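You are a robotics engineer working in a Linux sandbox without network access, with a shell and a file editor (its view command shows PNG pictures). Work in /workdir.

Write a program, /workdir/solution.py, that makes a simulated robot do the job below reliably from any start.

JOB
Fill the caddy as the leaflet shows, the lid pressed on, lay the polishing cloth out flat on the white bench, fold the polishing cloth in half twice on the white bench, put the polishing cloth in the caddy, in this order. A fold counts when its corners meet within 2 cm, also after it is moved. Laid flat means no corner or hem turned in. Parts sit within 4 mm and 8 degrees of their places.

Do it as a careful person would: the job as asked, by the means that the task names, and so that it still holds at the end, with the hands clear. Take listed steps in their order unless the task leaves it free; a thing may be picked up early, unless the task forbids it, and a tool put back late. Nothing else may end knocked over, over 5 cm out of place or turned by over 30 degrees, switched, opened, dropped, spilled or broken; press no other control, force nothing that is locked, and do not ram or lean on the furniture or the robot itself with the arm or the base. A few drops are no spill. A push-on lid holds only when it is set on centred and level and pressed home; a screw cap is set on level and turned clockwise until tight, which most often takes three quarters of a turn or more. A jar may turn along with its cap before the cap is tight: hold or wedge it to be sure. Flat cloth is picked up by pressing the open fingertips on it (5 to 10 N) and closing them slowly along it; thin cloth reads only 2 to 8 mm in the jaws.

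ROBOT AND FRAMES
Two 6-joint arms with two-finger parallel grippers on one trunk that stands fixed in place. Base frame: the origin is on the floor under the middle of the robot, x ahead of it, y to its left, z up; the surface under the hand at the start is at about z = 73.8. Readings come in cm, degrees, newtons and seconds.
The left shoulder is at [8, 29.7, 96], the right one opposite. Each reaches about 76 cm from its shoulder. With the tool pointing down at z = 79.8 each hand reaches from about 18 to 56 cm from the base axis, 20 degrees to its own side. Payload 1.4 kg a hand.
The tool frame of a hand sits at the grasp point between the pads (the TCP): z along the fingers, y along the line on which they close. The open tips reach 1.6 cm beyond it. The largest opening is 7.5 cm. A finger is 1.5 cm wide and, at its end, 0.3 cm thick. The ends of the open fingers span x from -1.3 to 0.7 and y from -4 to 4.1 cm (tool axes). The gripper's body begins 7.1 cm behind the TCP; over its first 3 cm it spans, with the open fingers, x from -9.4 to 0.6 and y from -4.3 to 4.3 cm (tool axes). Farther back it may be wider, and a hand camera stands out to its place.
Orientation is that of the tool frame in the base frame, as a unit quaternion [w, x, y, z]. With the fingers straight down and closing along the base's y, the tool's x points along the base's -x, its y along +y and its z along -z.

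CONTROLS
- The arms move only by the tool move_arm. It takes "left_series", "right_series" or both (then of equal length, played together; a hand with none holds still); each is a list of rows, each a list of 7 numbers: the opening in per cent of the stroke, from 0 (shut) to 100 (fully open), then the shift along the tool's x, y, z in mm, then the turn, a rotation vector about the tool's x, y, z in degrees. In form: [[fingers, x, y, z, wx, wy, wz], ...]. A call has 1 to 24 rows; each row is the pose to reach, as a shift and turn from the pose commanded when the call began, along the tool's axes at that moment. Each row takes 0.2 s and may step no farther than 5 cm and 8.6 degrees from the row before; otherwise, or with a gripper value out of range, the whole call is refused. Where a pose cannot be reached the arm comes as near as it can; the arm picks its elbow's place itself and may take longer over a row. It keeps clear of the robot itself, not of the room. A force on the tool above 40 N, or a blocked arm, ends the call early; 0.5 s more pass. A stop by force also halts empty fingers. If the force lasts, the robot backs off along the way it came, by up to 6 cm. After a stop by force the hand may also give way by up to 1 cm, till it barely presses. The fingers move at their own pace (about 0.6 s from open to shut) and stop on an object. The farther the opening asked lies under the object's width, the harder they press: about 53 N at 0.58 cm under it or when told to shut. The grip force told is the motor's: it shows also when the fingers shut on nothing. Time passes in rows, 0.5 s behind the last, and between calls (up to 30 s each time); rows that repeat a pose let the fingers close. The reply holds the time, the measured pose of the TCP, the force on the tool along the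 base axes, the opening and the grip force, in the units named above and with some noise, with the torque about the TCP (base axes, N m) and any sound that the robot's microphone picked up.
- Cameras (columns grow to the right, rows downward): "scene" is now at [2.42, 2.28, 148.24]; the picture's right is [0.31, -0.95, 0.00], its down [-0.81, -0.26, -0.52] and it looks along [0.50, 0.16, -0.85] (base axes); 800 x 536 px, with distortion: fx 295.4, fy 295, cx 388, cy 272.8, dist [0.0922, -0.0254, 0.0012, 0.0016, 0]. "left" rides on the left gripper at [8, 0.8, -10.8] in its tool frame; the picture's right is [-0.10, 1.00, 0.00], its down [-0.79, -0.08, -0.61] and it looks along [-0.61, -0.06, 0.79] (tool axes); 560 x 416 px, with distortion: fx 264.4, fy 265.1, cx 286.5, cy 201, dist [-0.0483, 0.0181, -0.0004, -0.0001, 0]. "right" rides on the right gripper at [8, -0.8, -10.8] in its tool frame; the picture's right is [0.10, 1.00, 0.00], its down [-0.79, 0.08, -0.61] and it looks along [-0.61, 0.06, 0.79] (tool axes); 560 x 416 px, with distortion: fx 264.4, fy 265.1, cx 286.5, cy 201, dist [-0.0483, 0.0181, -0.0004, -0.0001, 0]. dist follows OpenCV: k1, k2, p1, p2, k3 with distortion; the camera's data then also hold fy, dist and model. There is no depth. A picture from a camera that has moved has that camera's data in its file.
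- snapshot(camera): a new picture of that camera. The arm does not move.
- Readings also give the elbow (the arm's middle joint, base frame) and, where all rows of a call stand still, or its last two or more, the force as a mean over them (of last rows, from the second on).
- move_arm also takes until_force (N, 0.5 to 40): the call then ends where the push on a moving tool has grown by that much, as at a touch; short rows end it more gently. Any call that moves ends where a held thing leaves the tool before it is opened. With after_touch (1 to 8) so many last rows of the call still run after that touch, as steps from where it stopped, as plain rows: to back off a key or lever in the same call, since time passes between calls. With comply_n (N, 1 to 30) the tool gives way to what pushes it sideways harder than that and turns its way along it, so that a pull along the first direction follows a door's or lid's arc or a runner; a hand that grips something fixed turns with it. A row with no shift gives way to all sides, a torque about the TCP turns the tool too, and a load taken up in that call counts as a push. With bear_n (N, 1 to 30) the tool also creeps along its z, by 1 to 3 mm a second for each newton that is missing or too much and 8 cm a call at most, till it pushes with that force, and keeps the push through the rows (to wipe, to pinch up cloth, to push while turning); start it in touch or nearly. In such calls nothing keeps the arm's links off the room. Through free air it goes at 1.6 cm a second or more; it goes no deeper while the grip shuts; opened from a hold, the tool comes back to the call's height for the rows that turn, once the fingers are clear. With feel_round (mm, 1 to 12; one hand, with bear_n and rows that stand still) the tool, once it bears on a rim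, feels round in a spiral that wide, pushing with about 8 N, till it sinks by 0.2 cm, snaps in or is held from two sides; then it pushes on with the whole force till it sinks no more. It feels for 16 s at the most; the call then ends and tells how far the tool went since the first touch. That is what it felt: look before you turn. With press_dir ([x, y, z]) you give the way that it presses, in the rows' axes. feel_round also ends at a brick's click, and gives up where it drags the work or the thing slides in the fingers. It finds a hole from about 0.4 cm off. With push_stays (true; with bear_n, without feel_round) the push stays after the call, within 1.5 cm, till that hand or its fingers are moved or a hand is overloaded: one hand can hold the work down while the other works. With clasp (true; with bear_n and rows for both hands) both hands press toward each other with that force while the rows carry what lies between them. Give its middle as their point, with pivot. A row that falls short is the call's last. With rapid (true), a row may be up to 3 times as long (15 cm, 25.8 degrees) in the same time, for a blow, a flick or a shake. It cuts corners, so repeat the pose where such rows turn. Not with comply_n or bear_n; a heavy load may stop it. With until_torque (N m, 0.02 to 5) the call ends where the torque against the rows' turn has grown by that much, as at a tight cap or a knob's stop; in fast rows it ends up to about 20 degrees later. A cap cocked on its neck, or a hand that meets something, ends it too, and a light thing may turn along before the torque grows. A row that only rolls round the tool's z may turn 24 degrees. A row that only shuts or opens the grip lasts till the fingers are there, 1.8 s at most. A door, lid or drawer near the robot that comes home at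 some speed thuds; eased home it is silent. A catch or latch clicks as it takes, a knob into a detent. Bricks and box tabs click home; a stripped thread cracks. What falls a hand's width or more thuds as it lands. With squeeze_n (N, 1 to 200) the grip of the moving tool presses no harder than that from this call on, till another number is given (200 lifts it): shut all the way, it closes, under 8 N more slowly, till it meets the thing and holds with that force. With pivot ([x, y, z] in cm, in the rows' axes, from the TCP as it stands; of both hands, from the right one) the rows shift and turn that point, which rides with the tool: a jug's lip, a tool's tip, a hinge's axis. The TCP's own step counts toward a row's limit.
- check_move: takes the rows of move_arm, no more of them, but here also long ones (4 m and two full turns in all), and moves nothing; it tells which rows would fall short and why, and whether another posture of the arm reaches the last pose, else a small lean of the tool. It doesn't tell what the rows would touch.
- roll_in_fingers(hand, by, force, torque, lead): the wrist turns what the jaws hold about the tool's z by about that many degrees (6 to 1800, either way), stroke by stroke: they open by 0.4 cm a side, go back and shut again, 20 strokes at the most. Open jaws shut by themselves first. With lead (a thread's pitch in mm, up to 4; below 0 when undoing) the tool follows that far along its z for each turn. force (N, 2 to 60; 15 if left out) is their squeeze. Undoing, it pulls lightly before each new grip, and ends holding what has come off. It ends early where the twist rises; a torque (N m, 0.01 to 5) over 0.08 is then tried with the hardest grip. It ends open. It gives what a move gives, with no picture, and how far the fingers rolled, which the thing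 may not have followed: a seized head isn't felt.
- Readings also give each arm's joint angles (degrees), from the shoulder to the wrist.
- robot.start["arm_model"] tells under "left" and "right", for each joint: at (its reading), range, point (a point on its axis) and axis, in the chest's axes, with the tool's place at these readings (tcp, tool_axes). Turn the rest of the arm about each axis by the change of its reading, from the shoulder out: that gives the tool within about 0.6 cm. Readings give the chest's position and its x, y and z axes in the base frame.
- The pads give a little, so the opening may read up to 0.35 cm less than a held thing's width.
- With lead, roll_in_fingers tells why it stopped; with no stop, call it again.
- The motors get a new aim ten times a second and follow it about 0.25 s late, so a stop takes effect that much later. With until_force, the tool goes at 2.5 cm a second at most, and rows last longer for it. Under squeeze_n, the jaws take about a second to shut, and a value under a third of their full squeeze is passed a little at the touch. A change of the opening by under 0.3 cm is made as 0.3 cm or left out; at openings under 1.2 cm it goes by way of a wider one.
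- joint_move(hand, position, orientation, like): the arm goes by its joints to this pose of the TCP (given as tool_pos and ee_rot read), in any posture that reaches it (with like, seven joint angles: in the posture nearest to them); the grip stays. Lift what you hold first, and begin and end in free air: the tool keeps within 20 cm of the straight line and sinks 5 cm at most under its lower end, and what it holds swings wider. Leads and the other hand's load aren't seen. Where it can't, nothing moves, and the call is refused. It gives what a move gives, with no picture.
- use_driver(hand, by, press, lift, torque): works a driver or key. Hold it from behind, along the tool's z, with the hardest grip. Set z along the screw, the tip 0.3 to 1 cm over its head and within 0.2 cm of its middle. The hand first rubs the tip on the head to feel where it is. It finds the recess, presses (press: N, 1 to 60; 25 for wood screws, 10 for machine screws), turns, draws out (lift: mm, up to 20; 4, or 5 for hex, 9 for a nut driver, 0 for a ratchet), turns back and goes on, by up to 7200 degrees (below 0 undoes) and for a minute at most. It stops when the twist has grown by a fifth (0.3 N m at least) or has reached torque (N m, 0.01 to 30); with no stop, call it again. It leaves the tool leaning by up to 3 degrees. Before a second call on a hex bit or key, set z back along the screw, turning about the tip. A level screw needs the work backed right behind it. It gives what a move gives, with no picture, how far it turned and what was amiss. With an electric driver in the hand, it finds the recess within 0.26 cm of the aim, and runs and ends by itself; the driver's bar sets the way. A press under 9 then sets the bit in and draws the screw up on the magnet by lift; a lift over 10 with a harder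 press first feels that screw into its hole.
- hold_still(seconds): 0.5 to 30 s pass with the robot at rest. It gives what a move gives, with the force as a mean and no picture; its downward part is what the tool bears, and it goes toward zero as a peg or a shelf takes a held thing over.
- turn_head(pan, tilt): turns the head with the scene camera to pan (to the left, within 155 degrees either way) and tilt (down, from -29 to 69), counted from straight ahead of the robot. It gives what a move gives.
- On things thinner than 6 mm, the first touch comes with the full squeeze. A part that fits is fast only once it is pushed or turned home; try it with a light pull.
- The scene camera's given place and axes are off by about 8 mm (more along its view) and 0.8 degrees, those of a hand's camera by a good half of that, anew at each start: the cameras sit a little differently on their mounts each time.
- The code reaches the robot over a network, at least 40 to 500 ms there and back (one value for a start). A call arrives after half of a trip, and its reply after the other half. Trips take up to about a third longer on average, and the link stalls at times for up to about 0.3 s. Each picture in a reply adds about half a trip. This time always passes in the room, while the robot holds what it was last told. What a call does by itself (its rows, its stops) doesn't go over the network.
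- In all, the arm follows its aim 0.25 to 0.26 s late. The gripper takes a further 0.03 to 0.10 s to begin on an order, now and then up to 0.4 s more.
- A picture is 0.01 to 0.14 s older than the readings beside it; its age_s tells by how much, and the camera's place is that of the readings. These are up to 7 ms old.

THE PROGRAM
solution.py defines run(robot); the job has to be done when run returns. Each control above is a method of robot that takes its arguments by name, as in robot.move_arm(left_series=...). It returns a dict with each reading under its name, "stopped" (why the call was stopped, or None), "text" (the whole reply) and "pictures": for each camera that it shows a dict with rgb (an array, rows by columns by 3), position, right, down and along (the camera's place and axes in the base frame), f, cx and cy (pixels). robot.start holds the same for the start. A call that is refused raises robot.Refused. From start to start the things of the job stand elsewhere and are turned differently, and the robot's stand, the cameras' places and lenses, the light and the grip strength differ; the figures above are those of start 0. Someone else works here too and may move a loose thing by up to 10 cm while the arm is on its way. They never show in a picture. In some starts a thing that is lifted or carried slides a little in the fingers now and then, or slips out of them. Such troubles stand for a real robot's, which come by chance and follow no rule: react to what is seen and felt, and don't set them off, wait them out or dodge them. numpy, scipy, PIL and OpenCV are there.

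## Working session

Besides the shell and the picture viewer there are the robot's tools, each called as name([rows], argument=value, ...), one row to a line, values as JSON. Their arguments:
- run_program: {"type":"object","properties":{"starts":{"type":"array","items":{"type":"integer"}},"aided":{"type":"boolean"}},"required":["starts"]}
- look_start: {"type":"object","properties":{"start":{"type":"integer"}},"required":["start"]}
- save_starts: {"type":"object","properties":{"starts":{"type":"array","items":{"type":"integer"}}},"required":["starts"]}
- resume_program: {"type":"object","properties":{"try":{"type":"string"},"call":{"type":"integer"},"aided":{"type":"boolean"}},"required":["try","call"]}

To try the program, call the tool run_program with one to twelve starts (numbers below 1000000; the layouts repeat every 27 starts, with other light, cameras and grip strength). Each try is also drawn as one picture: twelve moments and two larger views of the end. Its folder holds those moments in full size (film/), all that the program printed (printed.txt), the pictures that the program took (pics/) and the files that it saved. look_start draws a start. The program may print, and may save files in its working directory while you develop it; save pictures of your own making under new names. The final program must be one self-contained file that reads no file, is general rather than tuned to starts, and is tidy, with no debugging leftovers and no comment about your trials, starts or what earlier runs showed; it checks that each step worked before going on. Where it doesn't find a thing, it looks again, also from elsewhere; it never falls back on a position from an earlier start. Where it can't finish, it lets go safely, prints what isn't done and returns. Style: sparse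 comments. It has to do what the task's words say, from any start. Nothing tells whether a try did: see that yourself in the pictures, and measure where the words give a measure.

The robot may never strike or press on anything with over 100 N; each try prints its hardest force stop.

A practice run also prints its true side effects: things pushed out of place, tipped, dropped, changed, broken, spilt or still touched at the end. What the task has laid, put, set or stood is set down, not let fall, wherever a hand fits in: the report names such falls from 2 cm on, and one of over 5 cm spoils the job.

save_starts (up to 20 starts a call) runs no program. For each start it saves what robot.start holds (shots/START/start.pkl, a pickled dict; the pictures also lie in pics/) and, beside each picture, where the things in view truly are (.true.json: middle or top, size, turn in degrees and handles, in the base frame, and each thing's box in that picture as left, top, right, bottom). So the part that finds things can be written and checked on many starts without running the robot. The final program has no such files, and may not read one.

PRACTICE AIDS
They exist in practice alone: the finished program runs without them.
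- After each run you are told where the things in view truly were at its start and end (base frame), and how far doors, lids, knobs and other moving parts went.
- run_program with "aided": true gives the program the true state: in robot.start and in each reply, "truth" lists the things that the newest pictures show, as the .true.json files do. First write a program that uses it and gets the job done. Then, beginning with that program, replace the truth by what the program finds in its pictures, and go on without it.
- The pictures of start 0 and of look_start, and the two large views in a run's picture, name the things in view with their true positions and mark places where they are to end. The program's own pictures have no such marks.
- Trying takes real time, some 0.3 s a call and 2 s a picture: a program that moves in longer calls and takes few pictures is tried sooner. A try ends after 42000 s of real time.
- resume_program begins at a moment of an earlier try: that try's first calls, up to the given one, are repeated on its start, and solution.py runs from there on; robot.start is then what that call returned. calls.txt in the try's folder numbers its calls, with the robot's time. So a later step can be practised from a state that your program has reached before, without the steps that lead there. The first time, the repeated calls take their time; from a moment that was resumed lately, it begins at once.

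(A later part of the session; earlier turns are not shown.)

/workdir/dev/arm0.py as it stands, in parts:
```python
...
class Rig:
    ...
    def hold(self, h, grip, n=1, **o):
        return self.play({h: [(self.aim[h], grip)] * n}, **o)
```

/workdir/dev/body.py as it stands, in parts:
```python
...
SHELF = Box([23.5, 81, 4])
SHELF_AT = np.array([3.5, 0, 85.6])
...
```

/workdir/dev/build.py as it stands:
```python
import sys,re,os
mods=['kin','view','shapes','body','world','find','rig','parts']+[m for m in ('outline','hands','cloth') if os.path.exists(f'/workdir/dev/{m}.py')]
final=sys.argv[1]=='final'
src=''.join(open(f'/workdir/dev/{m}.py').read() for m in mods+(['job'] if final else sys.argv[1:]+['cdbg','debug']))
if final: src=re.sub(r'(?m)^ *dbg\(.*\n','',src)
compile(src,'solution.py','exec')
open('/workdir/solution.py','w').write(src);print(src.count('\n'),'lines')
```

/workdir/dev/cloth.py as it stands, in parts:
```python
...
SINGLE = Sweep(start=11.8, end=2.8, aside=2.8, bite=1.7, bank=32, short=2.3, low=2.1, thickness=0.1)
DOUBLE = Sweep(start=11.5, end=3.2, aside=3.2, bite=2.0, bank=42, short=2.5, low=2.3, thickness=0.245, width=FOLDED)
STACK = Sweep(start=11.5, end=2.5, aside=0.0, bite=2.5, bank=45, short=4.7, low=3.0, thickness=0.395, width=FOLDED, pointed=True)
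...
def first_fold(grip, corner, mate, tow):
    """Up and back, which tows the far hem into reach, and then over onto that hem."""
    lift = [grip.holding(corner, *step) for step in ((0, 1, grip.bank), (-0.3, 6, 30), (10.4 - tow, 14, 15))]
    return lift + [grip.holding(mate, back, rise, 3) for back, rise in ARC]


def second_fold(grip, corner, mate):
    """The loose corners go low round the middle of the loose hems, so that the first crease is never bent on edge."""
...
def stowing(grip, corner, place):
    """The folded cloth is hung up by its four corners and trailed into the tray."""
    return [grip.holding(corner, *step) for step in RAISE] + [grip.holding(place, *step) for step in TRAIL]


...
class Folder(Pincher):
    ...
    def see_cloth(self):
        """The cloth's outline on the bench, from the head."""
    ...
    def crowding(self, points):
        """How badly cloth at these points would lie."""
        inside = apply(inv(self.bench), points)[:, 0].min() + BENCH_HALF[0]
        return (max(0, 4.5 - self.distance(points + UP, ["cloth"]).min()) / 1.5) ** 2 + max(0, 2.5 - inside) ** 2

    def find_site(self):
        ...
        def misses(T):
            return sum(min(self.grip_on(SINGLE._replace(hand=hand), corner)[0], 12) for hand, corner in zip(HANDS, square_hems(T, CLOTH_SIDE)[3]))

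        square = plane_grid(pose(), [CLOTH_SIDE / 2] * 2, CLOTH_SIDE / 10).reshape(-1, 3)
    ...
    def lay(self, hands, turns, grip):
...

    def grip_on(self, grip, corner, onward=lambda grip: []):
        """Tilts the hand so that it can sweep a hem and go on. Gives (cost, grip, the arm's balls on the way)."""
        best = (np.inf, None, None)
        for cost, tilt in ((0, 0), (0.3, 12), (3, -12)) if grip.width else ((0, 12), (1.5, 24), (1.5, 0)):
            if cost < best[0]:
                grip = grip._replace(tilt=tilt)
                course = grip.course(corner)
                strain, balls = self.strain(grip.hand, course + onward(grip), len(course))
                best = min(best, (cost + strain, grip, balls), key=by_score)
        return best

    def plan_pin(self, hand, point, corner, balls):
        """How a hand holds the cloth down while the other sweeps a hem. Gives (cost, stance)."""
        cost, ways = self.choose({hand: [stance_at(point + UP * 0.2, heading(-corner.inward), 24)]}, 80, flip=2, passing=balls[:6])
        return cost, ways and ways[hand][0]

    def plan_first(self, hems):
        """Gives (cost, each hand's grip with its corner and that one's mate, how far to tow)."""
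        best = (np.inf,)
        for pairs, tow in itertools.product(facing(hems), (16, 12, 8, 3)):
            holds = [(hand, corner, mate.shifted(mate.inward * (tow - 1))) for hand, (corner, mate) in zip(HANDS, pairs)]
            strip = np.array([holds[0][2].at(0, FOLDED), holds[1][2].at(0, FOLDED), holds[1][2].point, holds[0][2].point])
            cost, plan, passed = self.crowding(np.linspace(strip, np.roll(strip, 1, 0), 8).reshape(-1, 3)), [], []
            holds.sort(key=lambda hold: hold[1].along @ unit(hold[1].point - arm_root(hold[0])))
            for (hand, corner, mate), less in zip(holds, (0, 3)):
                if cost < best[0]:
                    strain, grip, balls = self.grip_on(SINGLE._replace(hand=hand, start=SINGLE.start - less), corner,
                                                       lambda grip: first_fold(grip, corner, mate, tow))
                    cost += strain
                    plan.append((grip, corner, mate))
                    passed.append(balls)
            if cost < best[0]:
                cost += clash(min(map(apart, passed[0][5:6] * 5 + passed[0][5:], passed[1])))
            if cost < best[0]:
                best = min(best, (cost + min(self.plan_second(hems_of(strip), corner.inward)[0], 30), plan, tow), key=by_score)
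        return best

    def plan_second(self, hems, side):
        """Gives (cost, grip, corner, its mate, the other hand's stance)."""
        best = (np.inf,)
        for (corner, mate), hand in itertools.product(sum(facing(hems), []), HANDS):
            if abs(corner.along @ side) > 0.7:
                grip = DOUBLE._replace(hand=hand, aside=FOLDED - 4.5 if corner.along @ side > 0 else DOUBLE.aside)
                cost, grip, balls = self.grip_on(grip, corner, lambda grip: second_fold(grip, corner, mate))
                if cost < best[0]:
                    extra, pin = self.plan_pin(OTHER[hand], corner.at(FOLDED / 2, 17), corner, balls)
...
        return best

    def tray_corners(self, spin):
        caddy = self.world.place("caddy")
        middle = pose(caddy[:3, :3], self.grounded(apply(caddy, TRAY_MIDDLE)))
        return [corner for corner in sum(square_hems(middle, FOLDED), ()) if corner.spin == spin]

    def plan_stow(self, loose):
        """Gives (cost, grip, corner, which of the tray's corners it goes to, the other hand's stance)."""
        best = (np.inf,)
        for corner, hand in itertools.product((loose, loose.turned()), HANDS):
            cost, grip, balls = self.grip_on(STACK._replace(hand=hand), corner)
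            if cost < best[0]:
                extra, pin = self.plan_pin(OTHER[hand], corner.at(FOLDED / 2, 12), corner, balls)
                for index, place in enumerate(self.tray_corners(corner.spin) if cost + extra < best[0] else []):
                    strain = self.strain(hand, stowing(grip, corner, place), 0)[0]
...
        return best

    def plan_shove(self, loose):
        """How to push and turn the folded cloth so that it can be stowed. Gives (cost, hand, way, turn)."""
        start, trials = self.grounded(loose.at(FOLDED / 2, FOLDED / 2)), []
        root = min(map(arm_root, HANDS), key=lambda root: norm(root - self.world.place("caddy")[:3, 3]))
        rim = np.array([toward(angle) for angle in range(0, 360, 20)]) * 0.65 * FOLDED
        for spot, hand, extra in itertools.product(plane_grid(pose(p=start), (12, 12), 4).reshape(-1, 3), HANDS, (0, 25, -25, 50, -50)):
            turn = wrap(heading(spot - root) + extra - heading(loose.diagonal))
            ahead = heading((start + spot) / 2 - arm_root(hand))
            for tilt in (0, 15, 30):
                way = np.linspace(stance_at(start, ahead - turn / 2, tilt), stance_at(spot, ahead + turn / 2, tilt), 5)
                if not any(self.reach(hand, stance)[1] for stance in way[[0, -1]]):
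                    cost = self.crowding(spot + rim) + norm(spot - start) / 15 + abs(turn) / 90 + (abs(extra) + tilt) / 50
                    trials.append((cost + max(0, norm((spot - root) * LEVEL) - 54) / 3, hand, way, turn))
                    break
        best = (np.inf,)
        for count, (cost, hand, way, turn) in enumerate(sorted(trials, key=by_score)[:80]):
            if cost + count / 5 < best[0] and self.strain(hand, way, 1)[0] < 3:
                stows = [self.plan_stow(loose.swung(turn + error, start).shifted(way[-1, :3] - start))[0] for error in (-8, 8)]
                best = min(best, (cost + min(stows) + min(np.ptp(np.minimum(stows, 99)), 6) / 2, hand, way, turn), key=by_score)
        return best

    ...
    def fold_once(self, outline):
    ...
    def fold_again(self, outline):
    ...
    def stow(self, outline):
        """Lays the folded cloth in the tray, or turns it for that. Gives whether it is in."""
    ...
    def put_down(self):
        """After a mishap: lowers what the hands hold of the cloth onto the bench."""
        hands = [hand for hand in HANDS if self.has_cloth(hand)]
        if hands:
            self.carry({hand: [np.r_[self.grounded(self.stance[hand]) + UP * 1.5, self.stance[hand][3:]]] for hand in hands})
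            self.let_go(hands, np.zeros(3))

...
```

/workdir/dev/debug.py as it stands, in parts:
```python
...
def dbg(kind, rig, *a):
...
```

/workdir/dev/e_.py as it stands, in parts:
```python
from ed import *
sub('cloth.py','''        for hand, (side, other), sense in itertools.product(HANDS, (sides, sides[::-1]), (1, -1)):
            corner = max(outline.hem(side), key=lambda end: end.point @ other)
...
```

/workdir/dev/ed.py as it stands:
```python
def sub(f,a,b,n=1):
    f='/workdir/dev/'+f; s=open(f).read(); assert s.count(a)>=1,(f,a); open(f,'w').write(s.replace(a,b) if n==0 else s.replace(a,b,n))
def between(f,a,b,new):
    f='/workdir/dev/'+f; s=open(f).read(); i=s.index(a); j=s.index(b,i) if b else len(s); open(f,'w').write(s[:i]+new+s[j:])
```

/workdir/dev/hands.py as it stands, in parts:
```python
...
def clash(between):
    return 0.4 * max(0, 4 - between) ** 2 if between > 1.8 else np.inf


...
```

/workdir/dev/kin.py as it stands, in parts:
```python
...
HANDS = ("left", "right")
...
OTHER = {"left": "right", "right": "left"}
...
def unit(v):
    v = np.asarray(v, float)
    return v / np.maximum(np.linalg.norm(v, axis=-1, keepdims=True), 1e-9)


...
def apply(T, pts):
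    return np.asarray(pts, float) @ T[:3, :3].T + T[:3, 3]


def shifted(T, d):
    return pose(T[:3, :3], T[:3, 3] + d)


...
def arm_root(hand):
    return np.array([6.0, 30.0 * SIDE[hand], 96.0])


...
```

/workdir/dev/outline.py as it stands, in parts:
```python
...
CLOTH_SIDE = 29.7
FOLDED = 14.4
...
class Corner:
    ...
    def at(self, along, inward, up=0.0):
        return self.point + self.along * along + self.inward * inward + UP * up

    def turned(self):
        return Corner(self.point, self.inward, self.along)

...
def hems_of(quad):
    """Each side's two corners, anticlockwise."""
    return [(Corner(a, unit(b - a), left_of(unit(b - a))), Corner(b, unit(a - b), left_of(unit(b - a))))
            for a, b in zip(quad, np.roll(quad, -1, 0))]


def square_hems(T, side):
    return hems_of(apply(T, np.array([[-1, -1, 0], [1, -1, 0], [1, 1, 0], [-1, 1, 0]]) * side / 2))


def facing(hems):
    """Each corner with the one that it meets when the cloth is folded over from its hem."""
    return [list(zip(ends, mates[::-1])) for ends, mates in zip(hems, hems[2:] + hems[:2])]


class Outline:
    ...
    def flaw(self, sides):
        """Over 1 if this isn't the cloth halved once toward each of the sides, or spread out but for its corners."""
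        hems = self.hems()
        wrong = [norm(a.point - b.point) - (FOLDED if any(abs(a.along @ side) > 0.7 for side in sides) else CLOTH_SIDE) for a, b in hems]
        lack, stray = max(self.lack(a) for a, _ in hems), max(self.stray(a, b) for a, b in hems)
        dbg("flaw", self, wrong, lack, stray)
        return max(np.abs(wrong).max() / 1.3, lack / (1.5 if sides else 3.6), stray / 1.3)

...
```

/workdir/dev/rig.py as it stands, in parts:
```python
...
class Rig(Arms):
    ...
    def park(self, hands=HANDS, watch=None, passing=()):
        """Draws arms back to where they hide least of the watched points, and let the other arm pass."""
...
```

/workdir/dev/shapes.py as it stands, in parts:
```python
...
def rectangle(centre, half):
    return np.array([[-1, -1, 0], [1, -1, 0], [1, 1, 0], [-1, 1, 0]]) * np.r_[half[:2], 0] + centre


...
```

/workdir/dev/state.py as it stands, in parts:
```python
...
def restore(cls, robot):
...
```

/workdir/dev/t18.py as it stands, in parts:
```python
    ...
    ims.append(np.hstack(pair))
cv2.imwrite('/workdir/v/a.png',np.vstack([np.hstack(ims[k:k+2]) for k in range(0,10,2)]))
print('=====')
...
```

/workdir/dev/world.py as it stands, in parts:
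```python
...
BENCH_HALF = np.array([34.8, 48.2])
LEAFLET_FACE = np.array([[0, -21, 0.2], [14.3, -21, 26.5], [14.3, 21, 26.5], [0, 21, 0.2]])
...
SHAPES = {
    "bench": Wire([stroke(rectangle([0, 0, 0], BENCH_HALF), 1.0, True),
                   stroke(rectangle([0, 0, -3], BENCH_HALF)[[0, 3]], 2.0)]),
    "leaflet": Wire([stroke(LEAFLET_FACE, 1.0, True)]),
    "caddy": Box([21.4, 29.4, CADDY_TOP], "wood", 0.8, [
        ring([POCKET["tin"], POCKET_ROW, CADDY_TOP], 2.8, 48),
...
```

```bash
cd /workdir/dev && cat > /tmp/p3.py <<'E'
from ed import *
between('cloth.py','    def grip_on','    def plan_pin','''    def grips_on(self, grip, corner, onward=lambda grip: []):
        """The tilts at which a hand can sweep a hem and go on, as (cost, grip, the arm's balls on the way)."""
        for cost, tilt in ((0, 0), (0.3, 12), (2.5, 24)) if grip.width else ((0, 12), (1.5, 24), (1.5, 0)):
            grip = grip._replace(tilt=tilt)
            course = grip.course(corner)
            strain, balls = self.strain(grip.hand, course + onward(grip), len(course))
            if balls:
                yield cost + strain, grip, balls

''')
between('cloth.py','    def plan_first','    def tray_corners','''    def plan_first(self, hems):
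        """Gives (cost, each hand's grip with its corner and that one's mate, how far to tow)."""
        def options(hand, corner, mate, less):
            grip = SINGLE._replace(hand=hand, start=SINGLE.start - less)
            return [(cost, (grip, corner, mate), balls)
                    for cost, grip, balls in self.grips_on(grip, corner, lambda grip: first_fold(grip, corner, mate, tow))]

        best = (np.inf,)
        for pairs, tow in itertools.product(facing(hems), (16, 12, 8, 3)):
            holds = [(hand, corner, mate.shifted(mate.inward * (tow - 1))) for hand, (corner, mate) in zip(HANDS, pairs)]
            strip = np.array([holds[0][2].at(0, FOLDED), holds[1][2].at(0, FOLDED), holds[1][2].point, holds[0][2].point])
            cost = self.crowding(np.linspace(strip, np.roll(strip, 1, 0), 8).reshape(-1, 3))
            holds.sort(key=lambda hold: hold[1].along @ unit(hold[1].point - arm_root(hold[0])))
            both = itertools.product(options(*holds[0], 0), options(*holds[1], 3)) if cost + 1 < best[0] else []
            strain, *plan = min(((a[0] + b[0] + clash(min(map(apart, a[2][5:6] * 5 + a[2][5:], b[2]))), a[1], b[1]) for a, b in both),
                                key=by_score, default=(np.inf,))
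            if cost + strain + 0.5 < best[0]:
                cost += strain + min(self.plan_second(hems_of(strip), pairs[0][0].inward)[0], 30)
                best = min(best, (cost, plan, tow), key=by_score)
        return best

    def plan_second(self, hems, side):
        """Gives (cost, grip, corner, its mate, the other hand's stance)."""
        best = (np.inf,)
        for (corner, mate), hand in itertools.product(sum(facing(hems), []), HANDS):
            if abs(corner.along @ side) < 0.7:
                continue
            grip = DOUBLE._replace(hand=hand, aside=FOLDED - 4.5 if corner.along @ side > 0 else DOUBLE.aside)
            for cost, grip, balls in self.grips_on(grip, corner, lambda grip: second_fold(grip, corner, mate)):
                if cost + 0.3 < best[0]:
                    extra, pin = self.plan_pin(OTHER[hand], corner.at(FOLDED / 2, 17), corner, balls)
                    best = min(best, (cost + extra, grip, corner, mate, pin), key=by_score)
        return best

''')
between('cloth.py','    def plan_stow','    def plan_shove','''    def plan_stow(self, loose):
        """Gives (cost, grip, corner, which of the tray's corners it goes to, the other hand's stance)."""
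        best = (np.inf,)
        for corner, hand in itertools.product((loose, loose.turned()), HANDS):
            for cost, grip, balls in self.grips_on(STACK._replace(hand=hand), corner):
                if cost + 0.3 < best[0]:
                    extra, pin = self.plan_pin(OTHER[hand], corner.at(FOLDED / 2, 12), corner, balls)
                    for index, place in enumerate(self.tray_corners(corner.spin) if cost + extra < best[0] else []):
                        strain = self.strain(hand, stowing(grip, corner, place), 0)[0]
                        best = min(best, (cost + extra + strain, grip, corner, index, pin), key=by_score)
        return best

''')
sub('cloth.py','''            return sum(min(self.grip_on(SINGLE._replace(hand=hand), corner)[0], 12) for hand, corner in zip(HANDS, square_hems(T, CLOTH_SIDE)[3]))
''','''            near = zip(HANDS, square_hems(T, CLOTH_SIDE)[3])
            return sum(next(self.grips_on(SINGLE._replace(hand=hand), corner), [12])[0] for hand, corner in near)
''')
E
PYTHONPATH=. python /tmp/p3.py; export OMP_NUM_THREADS=1; timeout 560 python t31.py 0 2 3 6 8 9 > o1.txt 2>&1 & timeout 560 python t31.py 17 18 21 23 25 26 > o2.txt 2>&1; wait; cat o1.txt o2.txt | sed 's/ at \[[^]]*\]//g; s/pin t/p/g'; cat > t36.py <<'E'
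from t31 import *
ims=[]
for s in map(int,sys.argv[1:]):
    r=lay(s);im=np.full((330,450,3),255,np.uint8)
    def px(P): P=np.array(P);return np.int32(np.c_[225-3*P[:,1],320-3*P[:,0]])
    def poly(P,c): cv2.polylines(im,[cv2.convexHull(px(P))],True,c,1)
    poly(apply(r.bench,rectangle([0,0,0],BENCH_HALF)),(0,0,0));poly(SHELF.corners+SHELF_AT,(128,128,128))
    for n in ('caddy','stand','brush'): poly(apply(r.world.place(n),SHAPES[n].corners),(255,0,0))
    poly(apply(r.world.place('leaflet'),rectangle([0,0,0],[1,LEAFLET_FACE[2][1]])),(0,128,0))
    for h in HANDS:
        for R in (2,48): cv2.circle(im,tuple(px([arm_root(h)])[0].tolist()),3*R,(200,200,255),1)
    cv2.putText(im,str(s),(5,20),0,.7,(0,0,0),2);ims.append(im)
while len(ims)%3: ims.append(ims[0]*0)
cv2.imwrite('/workdir/v/a.png',np.vstack([np.hstack(ims[k:k+3]) for k in range(0,len(ims),3)]))
E
python t36.py 0 2 17 23 25 26
```

```text
0 14.0 [44 26] -1 7s  F1 3.9 l t12 r t24 tow 12 |F2 0.3 l t0 a10 in -91 p46 |inf shove 4.5 l -53 [-4 -4] |stow 2.9 r t24 a0 in 125 p46 14s
2 6.8 [ 47 -12] -12 30s  F1 4.6 r t24 l t12 tow 16 |F2 3.1 r t12 a10 in 78 p24 |inf shove 3.2 l -176 [0 0] |stow 1.2 r t0 a0 in 81 p46 36s
3 2.6 [46 10] -6 7s  F1 2.4 l t24 r t12 tow 16 |F2 0.9 l t12 a10 in -96 p24 |inf shove 3.3 l -58 [0 0] |stow 2.2 r t12 a0 in 115 p46 19s
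6 3.0 [46  6] -12 23s  F1 2.6 l t24 r t12 tow 16 |F2 1.1 l t12 a10 in -101 p24 |stow 3.6 r t24 a0 in 168 p46 24s
8 2.5 [46  9] -8 9s  F1 2.4 l t24 r t12 tow 16 |F2 0.9 l t12 a10 in -98 p24 |inf shove 2.3 l -56 [0 0] |stow 1.2 r t0 a0 in 115 p46 16s
9 3.6 [49  5] -9 8s  F1 3.2 l t24 r t12 tow 16 |F2 1.7 l t12 a10 in -99 p24 |inf shove 1.5 l -88 [4 0] |stow 0.3 r t0 a0 in 82 p46 13s
17 15.7 [57 10] -6 2s  F1 4.8 l t12 r t24 tow 16 |F2 1.7 l t12 a10 in -96 p24 |inf shove 3.2 l -96 [ 4 -4] |stow 0.7 r t12 a0 in 77 p46 5s
18 19.7 [ 55 -17] 14 50s  F1 4.9 r t12 l t24 tow 16 |F2 0.4 r t12 a10 in 104 p35 |inf shove 3.0 r 139 [ 0 -4] |stow 1.3 r t12 a0 in 63 p46 57s
21 3.1 [45 13] -7 7s  F1 2.6 l t24 r t12 tow 12 |F2 0.7 l t12 a10 in -97 p24 |inf shove 2.2 l -82 [0 0] |stow 1.2 r t0 a0 in 90 p46 15s
23 11.4 [44  8] 6 39s  F1 8.3 l t12 r t24 tow 12 |F2 3.2 l t12 a10 in -84 p24 |inf shove 3.0 l -96 [0 4] |stow 1.7 r t12 a0 in 89 p46 48s
25 19.4 [44 25] 4 6s  F1 5.6 l t12 r t24 tow 12 |F2 0.5 l t0 a10 in -86 p35 |inf shove 3.1 l -88 [ 0 -4] |stow 0.7 r t12 a0 in 95 p46 13s
26 65.8 [ 40 -31] 36 56s  F1 inf  56s
```

View /workdir/v/a.png

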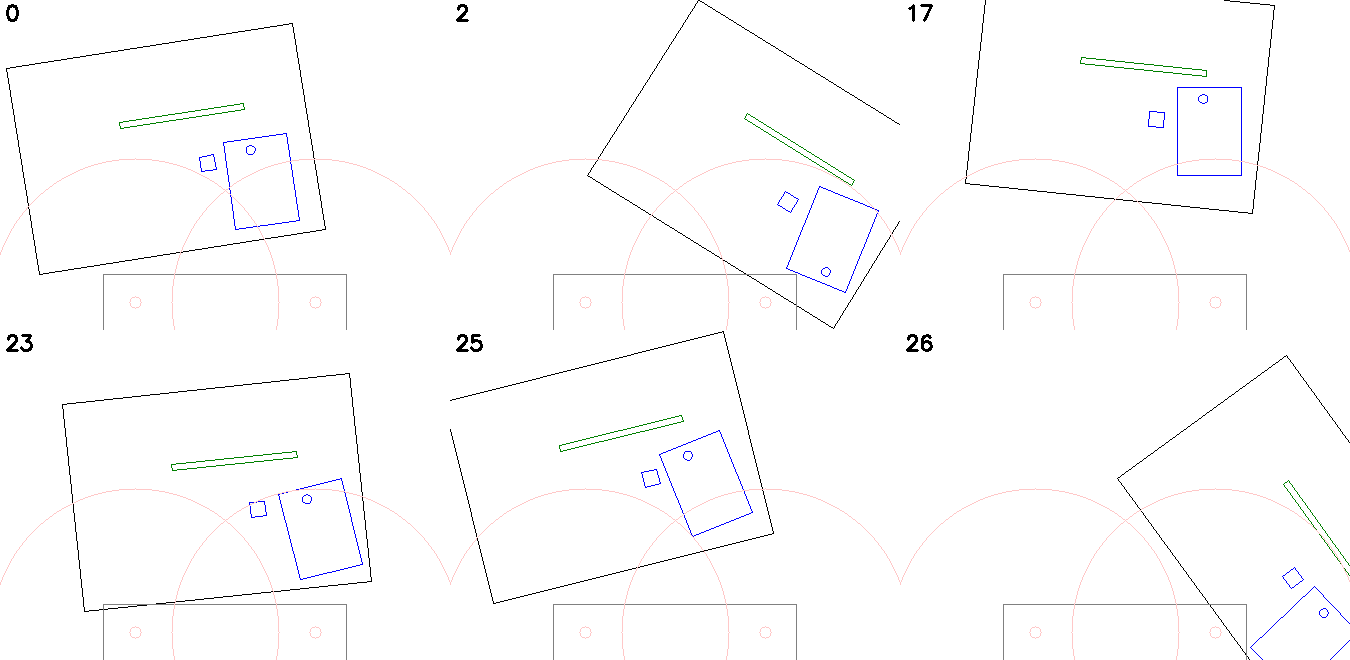

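```bash
cd /workdir/dev && cat > c7.py <<'E'

def run(robot):
    rig = restore(Folder, robot); sides = rig.sides
    for _ in range(6):
        outline = rig.see_cloth()
        if sides and outline.flaw(sides) > 2.5: break
        try:
            if len(sides) == 2:
                if rig.stow(outline): break
            elif sides: rig.fold_again(outline)
            else: rig.fold_once(outline)
        except Slip as slip:
            dbg("slip", rig, slip); rig.put_down()
    rig.park(); dbg("end", rig)
MAXN = 7; DOWN = 1; LIMIT = 1500
E
python build.py state c7
```

```text
2993 lines
```

resume_program(try="070_start62", call=237, aided=true)

```text
start 62: the program ran to its end; ended at 685 s after 120 calls; force stops 0; side effects: none; picture: runs/114_start62/film.png
truly, at the start (base frame, cm): caddy middle [43.3, -35.8, 74.8], turned 95.0 degrees; beeswax tin middle [40.4, -9.2, 75.5], turned -154.0 degrees; round wax brush middle [62.6, -11.0, 78.8], turned -18.0 degrees; small oil flask middle [43.5, -20.6, 77.4], turned 171.0 degrees; cork block middle [62.1, 7.3, 75.7], turned 7.0 degrees; tin lid middle [54.2, 1.4, 73.8], turned 74.0 degrees; polishing cloth middle [45.7, 29.8, 75.3], its own corners [[49.3, 26.7, 73.4], [53.8, 34.4, 76.4], [46.0, 34.9, 74.5], [32.7, 26.7, 73.4]], 24% lying open; white bench top [60.1, -1.3, 73.3], turned -88.0 degrees; caddy top [47.2, -35.4, 73.9], turned 95.0 degrees; brush stand middle [53.6, -14.5, 74.5], turned -88.0 degrees
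truly, at the end (base frame, cm): caddy middle [43.3, -35.8, 74.8], turned 95.0 degrees; beeswax tin middle [33.1, -43.9, 76.1], turned 151.0 degrees; round wax brush middle [32.6, -38.7, 79.4], turned -82.0 degrees; small oil flask middle [32.3, -34.3, 78.0], turned -144.0 degrees; cork block middle [31.7, -28.9, 76.3], turned -84.0 degrees; tin lid middle [33.1, -43.9, 78.0], turned 10.0 degrees; polishing cloth middle [47.6, -35.0, 74.4], its own corners [[41.7, -43.0, 75.1], [40.5, -41.7, 74.7], [40.5, -41.0, 74.1], [41.0, -42.6, 74.7]], 27% lying open; white bench top [60.1, -1.3, 73.3], turned -88.0 degrees; caddy top [47.2, -35.4, 73.9], turned 95.0 degrees
a99 F50 G26 G26 MEET [0.9 0.9] all 2.5 xy 2.3 real 902s
```

```bash
cd /workdir/dev && ./ll
```

```text
3 444s CLOTH 0 area 0.99 flaw 0.37 [-0.3 -0.5  0.  -0.4] 1.10 0.30 open 0.97 [0.8 0.1 0.3 1.6] 
3 444s FOLD 2.97 l t12 r t24 tow 12
6 454s   corner [-0.3  0.2] seen-true [-0.3  0.3  0. ]
11 465s T l under 6.96 tip [2.8 4.6 2.3] b 32 l 0 1[0.3 0.4 1.4] 
14 471s sweep left 15 0.18
15 471s   corner [ 0.1 -0.5] seen-true [ 0.  -0.4 -0.2]
20 481s T r under 7.04 tip [2.7 4.7 2.4] b -32 l 0 2[0.0 1.1 1.7] 
23 487s sweep right 15 0.20
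26 493s   corner [ 0.9 -2.4] seen-true [ 0.4 -1.1 -0.7]
27 493s   corner [ 0. -0.] seen-true [-0.4 -0.4 -1.5]
29 496s   corner [0.  0.3] seen-true [ 0.4 -0.8 -0.7]
30 496s   corner [-0.2 -0.5] seen-true [-0.6 -0.9 -1.5]
32 499s   corner [0.2 0.2] seen-true [ 0.6 -0.5 -0.7]
33 499s   corner [0.1 0.3] seen-true [-0.6 -0.5 -1.5]
36 501s T l down 0.20 tip [2.5 1.7 2.3] b -3 l 0 0[-0.6 0.4 0.8] 1[0.1 1.9 3.4] 
39 506s T l off 6.36 tip [2.3 0.5 8.9] b 0 l 0 0[-0.7 0.3 0.2] 1[-0.2 1.0 0.6] MEET [0.9 1.9] all 29.7 xy 29.7
42 514s CLOTH 1 area 0.50 flaw 0.76 [-0.  -0.3  0.4  0.2] 1.10 0.30 open 0.50 [0.2 0.6 0.2 1.6] MEET [0.9 1.9] all 29.7 xy 29.7
42 514s FOLD 1.66 l t12 a10 at [37 25] in -94 pin t24
45 523s   corner [ 0.4 -0. ] seen-true [-12.4  -0.   -0.1]
52 536s   corner [ 0.4 -0.1] seen-true [-13.1  -0.4  -0.5]
59 550s T l under 6.96 tip [10.0 4.5 2.7] b -42 l 0 0[14.1 0.4 0.4] 1[13.3 1.0 1.6] 
62 556s sweep left 15 0.28
65 559s T l lift 0.28 tip [10.3 2.4 2.8] b -42 l 0 0[14.4 0.9 3.4] 1[13.3 1.3 4.2] 
70 575s T l down 0.26 tip [9.7 2.6 2.1] b 4 l 0 0[14.2 3.0 3.5] 1[12.9 2.2 3.7] 2[12.4 -0.1 0.2] 3[13.7 1.1 1.2] 
73 579s T l off 6.32 tip [9.9 0.5 8.8] b 0 l 3 0[14.2 0.8 1.7] 1[12.9 -0.3 0.6] 2[12.4 -0.1 0.2] 3[14.0 1.2 0.9] MEET [0.9 0.7] all 2.5 xy 2.0
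75 584s CLOTH 2 area 0.26 flaw 1.01 [0.4 1.3 0.4 0.1] 0.50 0.20 open 0.27 [1.7 0.6 0.2 0.9] MEET [0.9 0.7] all 2.5 xy 2.0
75 584s FOLD inf 
75 584s   lay 1.52 l [18 45]>[18 45] roll 47>-47 tilt 0 bank 0 lean 0
85 610s CLOTH 2 area 0.26 flaw 0.89 [1.2 0.3 0.4 0.5] 1.10 0.20 open 0.26 [1.5 0.6 0.2 0.8] MEET [0.9 0.7] all 2.4 xy 2.2
85 610s FOLD 0.47 r t0 a0 at [37 -6] in 87 pin t46
92 624s   corner [-0.2  0.1] seen-true [-0.8  0.3 -1.3]
98 637s T r under 7.00 tip [4.4 4.1 3.1] b 45 l 0 0[0.7 0.7 3.4] 1[-0.4 1.9 2.1] 2[-0.2 2.3 1.1] 3[0.3 1.5 2.3] 
101 643s sweep right 15 0.48
104 645s T r lift 0.48 tip [2.8 3.0 2.8] b 45 l 0 0[1.8 0.7 5.5] 1[0.8 2.2 5.0] 2[0.5 2.9 4.1] 3[1.0 1.9 4.7] 
108 656s T r lift 0.48 tip [6.9 6.7 28.7] b 20 l 0 0[6.3 5.6 32.3] 1[5.1 7.0 31.7] 2[4.6 7.4 30.8] 3[5.2 6.6 31.5] 
115 677s T r down 0.48 tip [3.3 3.3 2.9] b 45 l 0 0[2.0 1.1 5.7] 1[1.0 2.7 5.2] 2[0.7 3.4 4.4] 3[1.2 2.4 4.9] 
118 681s T r off 3.98 tip [2.2 2.1 10.0] b 0 l 0 0[1.0 0.2 1.8] 1[-0.1 1.6 1.4] 2[-0.1 2.3 0.8] 3[0.3 0.6 1.4] MEET [0.9 0.9] all 2.5 xy 2.3
120 684s END MEET [0.9 0.9] all 2.5 xy 2.3
```

View /workdir/v/a.png

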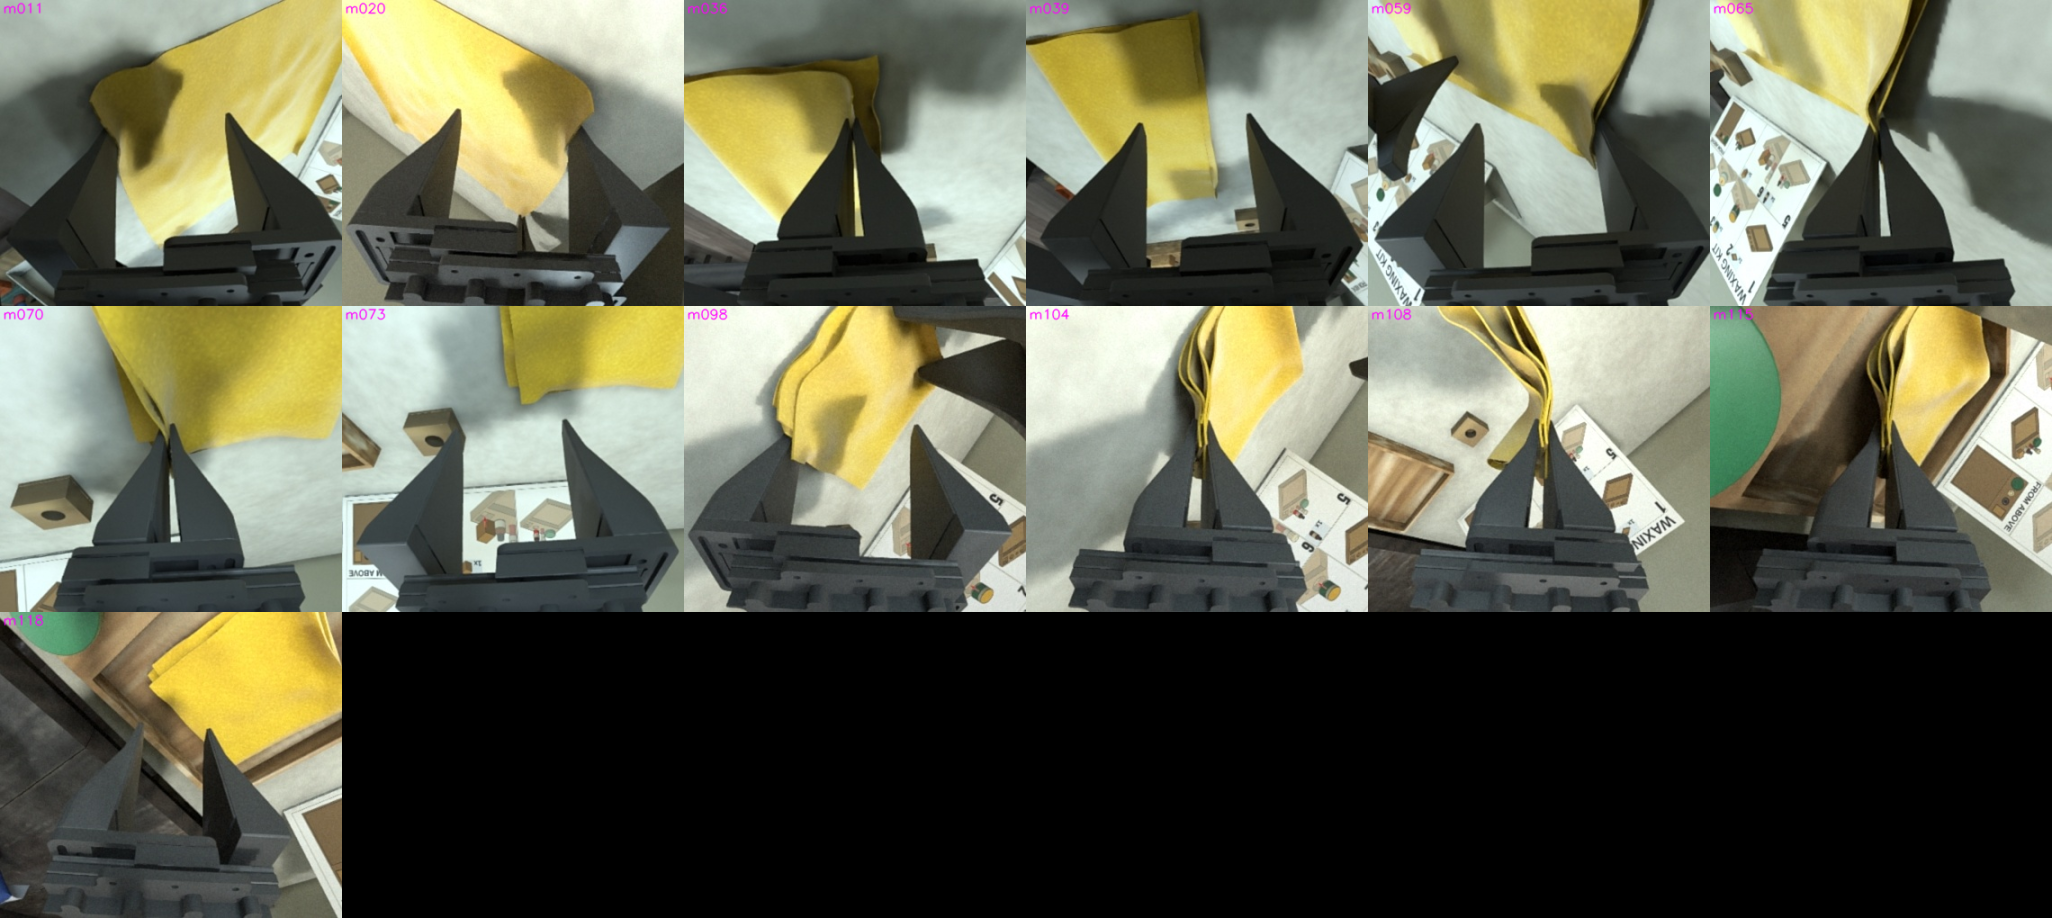

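```bash
cd /workdir/dev && cat lg; echo; awk '$1>=24 && $1<=36' /workdir/runs/114_start62/log.txt | grep follow | cut -c1-170; for s in 112 116 118 121; do echo == $s; grep -n -B4 'no free way\|get to the cloth' /workdir/runs/097_start$s/log.txt | grep -v ' obs \| hold ' | cut -c1-190 | head -9; done
```

```text
#!/bin/bash
# lg run start from to [exclude]
d=$(ls -d /workdir/runs/$(printf %03d $1)_start$2* | head -1)
awk -v a=$3 -v b=$4 '$1+0>=a&&$1+0<=b' $d/log.txt | grep -v "${5:-zzzz}" | cut -c1-${6:-130} | tr -s ' '

24 488s     follow l n2 [-0.05 -0.82 -0.2   0.21 -0.04 -0.38] r n2 [-0.01 -0.02  0.1   0.02  0.28 -0.02] 
25 493s     follow l n23 [ 0.02  0.25  0.28 -0.5   0.36  0.07] r n23 [ 0.11  0.13  0.08 -0.17 -0.21 -0.3 ] 
28 496s     follow l n7 [-0.11 -0.31  0.4  -0.2   0.   -0.09] r n7 [-0.07 -0.06 -0.04  0.21  0.21 -0.  ] 
31 499s     follow l n5 [-0.2   0.3  -0.43  0.7   0.01 -0.13] r n5 [ 0.05 -0.37  0.75 -0.8   0.03  0.25] 
34 500s     follow l n2 [ 0.06 -0.28  0.61  0.3  -0.04  0.06] r n2 [ 0.16  0.   -0.27  0.24 -0.07  0.21] 
35 501s     follow l n1 [-0.11  0.4  -1.05 -0.34 -0.11 -0.02] r n1 [ 0.01  0.26 -0.26 -0.1   0.04 -0.33] 
== 112
596-458 661s    route right 11 0.30 [-2.7  -1.17]
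597-459 662s     follow r n7 [  2.14 -10.89  -0.8   -4.47  -0.05   1.07] short: row 1 (row 1: the arm would meet the other arm; short by 2.6 cm and 5.0 degrees)
598-460 663s   ! {'right': 'row 1 (row 1: the arm would meet the other arm; short by 2.5 cm and 6.0 degrees)'}
599-460 663s     follow r n1 [ 0.  0.  0. 24.  0.  0.] short: row 1 (row 1: the arm would meet the other arm; short by 2.5 cm and 6.0 degrees)
600:460 663s SLIP the right hand didn't get to the cloth
--
671-530 792s    route left 59 0.30 [2.6  1.08]
672-532 801s     follow l n24 [-0.62  0.67 -0.66  0.46  0.78 -0.37] 
673-532 801s    route right 59 -2.10 [ 2.6 -3.7]
== 116
422-277 498s     follow l n1 [-0.17 -0.1   0.41  0.13  0.82 -0.31] 
423-277 498s    route left 23 -0.39 [ 0.95 -3.46]
424-278 504s     follow l n19 [ 7.47  1.73 -4.42 -3.96 -1.12  9.61] short: row 14 (row 14: the arm would meet the robot's body; short by 0.8 cm and 0.0 degrees)
425-279 505s     follow l n1 [-0.25  0.11  0.12 -0.17  0.64 -0.53] 
426:279 505s SLIP the left hand didn't get to the cloth
--
443-290 546s     follow l n1 [-0.21 -0.59  0.74 -0.19  0.67 -0.42] 
444-290 546s    route left 23 -0.39 [ 0.89 -3.46]
445-291 551s     follow l n19 [ 7.83  1.21 -3.79 -4.03 -1.98  9.89] short: row 14 (row 14: the arm would meet the robot's body; short by 1.0 cm and 0.0 degrees)
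== 118
571-407 752s    route right 24 -0.80 [-1.8 -2.7]
572-408 755s     follow r n20 [  2.22   0.2   -0.31 -37.1   -3.36   3.31] short: row 1 (row 1: the arm would meet the other arm; short by 0.8 cm and 2.0 degrees)
573-409 756s   ! {'right': 'row 1 (row 1: the arm would meet the other arm; short by 2.4 cm and 6.0 degrees)'}
574-409 756s     follow r n1 [ 0.  0.  0. 24.  0.  0.] short: row 1 (row 1: the arm would meet the other arm; short by 2.4 cm and 6.0 degrees)
575:409 756s SLIP the right hand didn't get to the cloth
--
630-454 895s   ! {'right': 'row 8 (row 8: the arm would meet the other arm; short by 1.8 cm and 4.0 degrees)'}
631-454 895s     follow r n67 [-29.4  -10.48 -12.1   43.45  40.02 -22.55] short: row 8 (row 8: the arm would meet the other arm; short by 1.8 cm and 4.0 degrees)
632-455 896s     follow r n1 [ 0.  0.  0. 24.  0.  0.] short: row 1 (row 1: the arm would meet the other arm; short by 3.6 cm and 8.0 degrees)
== 121
549-328 617s     follow l n61 [   6.24   -0.8  -112.91  -70.79   -5.38  -47.61] short: row 5 (row 5: joint 3 at its end (1 is at the shoulder); short by 2.4 cm and 3.0 degrees)
550-329 618s     follow l n1 [ 0.25  2.77 -3.34  0.69 -0.16  0.1 ] 
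551-329 618s    route left 64 0.30 [2.6 0.9]
552-330 624s     follow l n62 [   3.26   13.69 -110.95  -32.83   -0.6   -31.73] stopped in row 24 (left hand): the arm was blocked; the commanded pose is now the measured one
553:330 624s SLIP the left hand didn't get to the cloth
--
604-354 674s     follow l n1 [ 1.72  0.87 -0.72 -0.86  0.61 -1.74] 
605-354 674s    route left 46 0.00 [2.6  1.04]
606-355 676s     follow l n44 [-45.74 -21.86 -81.79 -73.18  -6.5    9.26] short: row 4 (row 4: joint 3 at its end (1 is at the shoulder); short by 2.2 cm and 3.0 degrees)
```

```bash
cd /workdir/dev && ./lg 97 112 440 462 ' obs \|touch' 150; echo; ./lg 97 118 385 409 ' obs \|touch' 150 | tail -32
```

```text
440 641s follow l n3 [ 0.03 -0.54 0.17 0.13 0.32 -0.09] 
444 646s ! {'stopped': 'stopped in row 1 (left hand): the held thing left the tool; the commanded pose is now the measure
447 649s ! {'stopped': 'stopped in row 1 (left hand): the held thing left the tool; the commanded pose is now the measure
447 649s follow l n1 [-0.03 -0.02 0.24 -1.55 0.6 -0.14] stopped in row 1 (left hand): the held thing left the tool; the commanded pose is now t
448 650s follow l n1 [ 0.05 -0.01 -0.44 -0.06 0.57 0.04] 
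450 653s follow l n2 [-0.14 1.22 -0.78 0.21 0.22 0.14] 
450 653s pinch l 1.5/6 0.32 [-130. 0. 1.] 
452 654s route right 46 0.30 [ 2.6 -1.17]
453 657s ! {'right': 'row 11 (row 11: the arm would meet the other arm; short by 1.1 cm and 1.0 degrees)'}
453 657s follow r n14 [ 2.59 -11.21 -0.64 5.65 0.02 1.86] short: row 11 (row 11: the arm would meet the other arm; short by 1.1 cm and 1.0
454 658s follow r n1 [-0.12 0.16 -0.24 23.36 0.02 0.08] short: row 1 (row 1: the arm would meet the other arm; short by 2.4 cm and 6.0 degrees)
454 658s route right 11 0.30 [-0.12 -1.17]
455 659s follow r n7 [ 2.47 -11.07 -0.87 5. 0.04 1.94] short: row 1 (row 1: the arm would meet the other arm; short by 2.1 cm and 2.0 de
456 660s follow r n1 [-0.25 -0.05 0.11 14.45 -0.15 -0.33] short: row 2 (row 2: the arm would meet the other arm; short by 1.2 cm and 3.0 degrees)
456 660s route right 11 0.30 [-2.7 -1.17]
457 660s follow r n7 [ 2.15 -10.94 -0.75 -4.47 -0.05 1.08] short: row 1 (row 1: the arm would meet the other arm; short by 2.2 cm and 4.0 de
458 661s follow r n1 [-0.01 0.05 -0.05 24. 0. -0.01] short: row 1 (row 1: the arm would meet the other arm; short by 2.3 cm and 6.0 degrees)
458 661s route right 11 0.30 [-2.7 -1.17]
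459 662s follow r n7 [ 2.14 -10.89 -0.8 -4.47 -0.05 1.07] short: row 1 (row 1: the arm would meet the other arm; short by 2.6 cm and 5.0 de
460 663s ! {'right': 'row 1 (row 1: the arm would meet the other arm; short by 2.5 cm and 6.0 degrees)'}
460 663s follow r n1 [ 0. 0. 0. 24. 0. 0.] short: row 1 (row 1: the arm would meet the other arm; short by 2.5 cm and 6.0 degrees)
460 663s SLIP the right hand didn't get to the cloth
461 664s follow l n1 [ 0.23 0.61 -0.2 0.26 -0.04 0.1 ] 

387 679s follow l n1 [-0.96 0.12 0.34 0.01 -1.97 -0.12] r n1 [ 0.38 -0.02 0.48 -2.61 1.03 -0.11] 
387 679s stretch 29.49 26.97
388 680s follow l n1 [-0.67 -0.08 0.65 -0.4 -1.17 -0.43] r n1 [ 0.14 0.2 -0.39 -1.13 0.72 -0.08] 
388 680s lay -5.87 l [-10 21]>[31 21] roll -80>-87 tilt 12 bank 0 lean 10 r [-10 49]>[31 49] roll 3>57 tilt 0 bank 0 lean 1
389 687s follow l n24 [-0.09 -0. -0.09 -0.5 -1.89 -0.32] r n24 [ 0.28 0.35 0.03 -2.79 0.02 -0.07] 
392 698s follow l n27 [-0.44 -1.24 1.43 -0.38 -0.79 0.07] r n27 [ 0.13 -0.92 -0.21 0.19 1.2 -0.13] 
394 702s follow l n11 [ 0.02 1.39 -0.74 0.89 0.78 0.11] r n11 [-0.19 0.6 -0.4 2.46 0.08 -0.22] 
394 702s route left 70 0.36 [2.6 2.6]
396 711s follow l n31 [ 0.02 -0.53 0.29 0.34 1.45 -0.09] 
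396 711s route right 63 0.80 [2.6 2.6]
397 715s follow r n17 [-2.19 -0.48 0.11 1.76 2.88 -1.58] 
398 715s CLOTH 0 area 0.91 flaw 2.83 [-1.2 -3.7 0.5 -1.8] 0.80 1.70 open 0.89 [0.1 0.1 0.4 1.4] 
398 715s hold 3.01 3.61 l [34.4 21.3] 9.00 r [ 4.2 22.7] 9.00
398 715s hold 3.01 inf l [ 4.2 22.7] 9.00 r [34.4 21.3] 9.00
398 715s route left 51 0.30 [2.6 1.14]
399 722s follow l n17 [-0.09 0.21 -0.12 0.18 0.81 0.12] 
399 722s route right 81 -1.15 [ 2.6 -2.7]
402 740s ! {'right': "row 17 (row 17: the arm would meet the robot's body; short by 1.5 cm and 2.0 degrees)"}
402 740s follow r n67 [-1.77 -1.07 2.26 2.86 -3.79 -1.17] short: row 17 (row 17: the arm would meet the robot's body; short by 1.5 cm and 2.0 de
403 742s follow r n1 [ 0.88 -0.01 -0.09 -0.28 -0.26 1.14] 
403 742s route right 16 0.30 [-0.19 -2.7 ]
404 744s follow r n12 [ 0.72 0.05 0.79 -14.15 -3.74 0.5 ] short: row 5 (row 5: the arm would meet the robot's body; short by 0.7 cm and 2.
405 745s follow r n1 [ 0.9 -0.04 -0.16 1.31 -0.31 1.46] 
405 745s route right 24 -0.28 [-1.16 -2.7 ]
406 750s follow r n20 [ 1.75 0.22 -0.18 -21.34 -3.28 2.44] short: row 9 (row 9: the arm would meet the robot's body; short by 0.5 cm and 1.
407 752s follow r n1 [ 0.49 -0. -0.11 8.13 -0.17 0.8 ] short: row 3 (row 3: the arm would meet the other arm; short by 0.4 cm and 1.0 degrees)
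407 752s route right 24 -0.80 [-1.8 -2.7]
408 755s follow r n20 [ 2.22 0.2 -0.31 -37.1 -3.36 3.31] short: row 1 (row 1: the arm would meet the other arm; short by 0.8 cm and 2.0 d
409 756s ! {'right': 'row 1 (row 1: the arm would meet the other arm; short by 2.4 cm and 6.0 degrees)'}
409 756s follow r n1 [ 0. 0. 0. 24. 0. 0.] short: row 1 (row 1: the arm would meet the other arm; short by 2.4 cm and 6.0 degrees)
409 756s SLIP the right hand didn't get to the cloth
409 756s route left 75 0.19 [-0.88 2.6 ]
```

```bash
cd /workdir/dev && grep -h -o "short: row [0-9]* (row [0-9]*: [^;]*\|the arm was blocked\|force on the tool[^;]*" /workdir/runs/0[5-9]*/log.txt /workdir/runs/1*/log.txt | sed 's/short: row [0-9]* (row [0-9]*: //' | sed 's/[0-9]* N.*//' | sort | uniq -c | sort -rn | head; ./lg 97 121 300 332 ' obs \|touch' 170 | tail -30
```

```text
    439 the arm would meet the robot's body
    243 the arm would meet the other arm
    227 joint 3 at its end (1 is at the shoulder)
     35 force on the tool passed its limit at 
     29 the arm was blocked
      7 joint 3, 4 at its end (1 is at the shoulder)
      6 joint 4 at its end (1 is at the shoulder)
      5 the arm is stretched
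      5 the arm can't take that pose from this posture
      2 joint 6 at its end (1 is at the shoulder)
319 597s follow r n49 [-11.15 29.66 -25.36 7.21 2.89 -3.74] short: row 19 (row 19: joint 4 at its end (1 is at the shoulder); short by 1.1 cm and 1.0 degrees)
320 599s follow r n1 [ 0.93 -0.03 -0.01 1.27 0.35 0.78] 
320 599s route right 20 0.80 [2.6 2.6]
321 603s follow r n16 [ 2.72 -0.97 -0.02 -0.63 -0.76 1.18] 
323 604s CLOTH 0 area 0.11 flaw 18.54 open 0.18 
323 604s hold 0.24 inf l [ 8.7 14.5] 0.05 r [14.1 2.7] 0.03
323 604s hold 0.24 inf l [14.1 2.7] 0.03 r [ 8.7 14.5] 0.05
323 604s hold -0.54 inf l [14.1 2.7] 0.03
323 604s hold -0.54 inf r [14.1 2.7] 0.03
323 604s hold -0.54 0.90 l [13.4 7.3] 0.05
323 604s hold -0.54 inf r [13.4 7.3] 0.05
323 604s hold -0.56 0.64 l [ 8.7 14.5] 0.05
323 604s hold -0.56 inf r [ 8.7 14.5] 0.05
323 604s route left 62 0.30 [2.6 0.9]
324 609s follow l n59 [ 9.05 -10.84 -111.96 -33.28 -5.67 -54.03] short: row 4 (row 4: joint 3 at its end (1 is at the shoulder); short by 2.3 cm and 3.0 degree
325 611s follow l n1 [-0.51 1.84 -2.35 0.73 -0.16 0.26] 
325 611s route left 63 0.30 [2.6 0.9]
326 613s ! {'left': 'row 5 (row 5: joint 3 at its end (1 is at the shoulder); short by 2.3 cm and 3.0 degrees)'}
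326 613s follow l n60 [ 7.22 -5.48 -112.63 -52.13 -5.69 -50.14] short: row 5 (row 5: joint 3 at its end (1 is at the shoulder); short by 2.3 cm and 3.0 degree
327 615s follow l n1 [-0.11 1.66 -2.17 0.08 -0.09 -0.06] 
327 615s route left 63 0.30 [2.6 0.9]
328 617s follow l n61 [ 6.24 -0.8 -112.91 -70.79 -5.38 -47.61] short: row 5 (row 5: joint 3 at its end (1 is at the shoulder); short by 2.4 cm and 3.0 degree
329 618s follow l n1 [ 0.25 2.77 -3.34 0.69 -0.16 0.1 ] 
329 618s route left 64 0.30 [2.6 0.9]
330 624s follow l n62 [ 3.26 13.69 -110.95 -32.83 -0.6 -31.73] stopped in row 24 (left hand): the arm was blocked; the commanded pose is now the measured one
330 624s SLIP the left hand didn't get to the cloth
330 624s route left 44 0.80 [2.6 2.6]
331 626s follow l n42 [-37.73 72.06 -75. -74.01 6.91 22.78] short: row 3 (row 3: joint 3 at its end (1 is at the shoulder); short by 2.5 cm and 1.0 degrees)
332 628s follow l n1 [-0.12 -0.2 -1.18 -0.89 0.11 -0.05] 
332 628s route left 55 0.80 [2.6 2.6]
```

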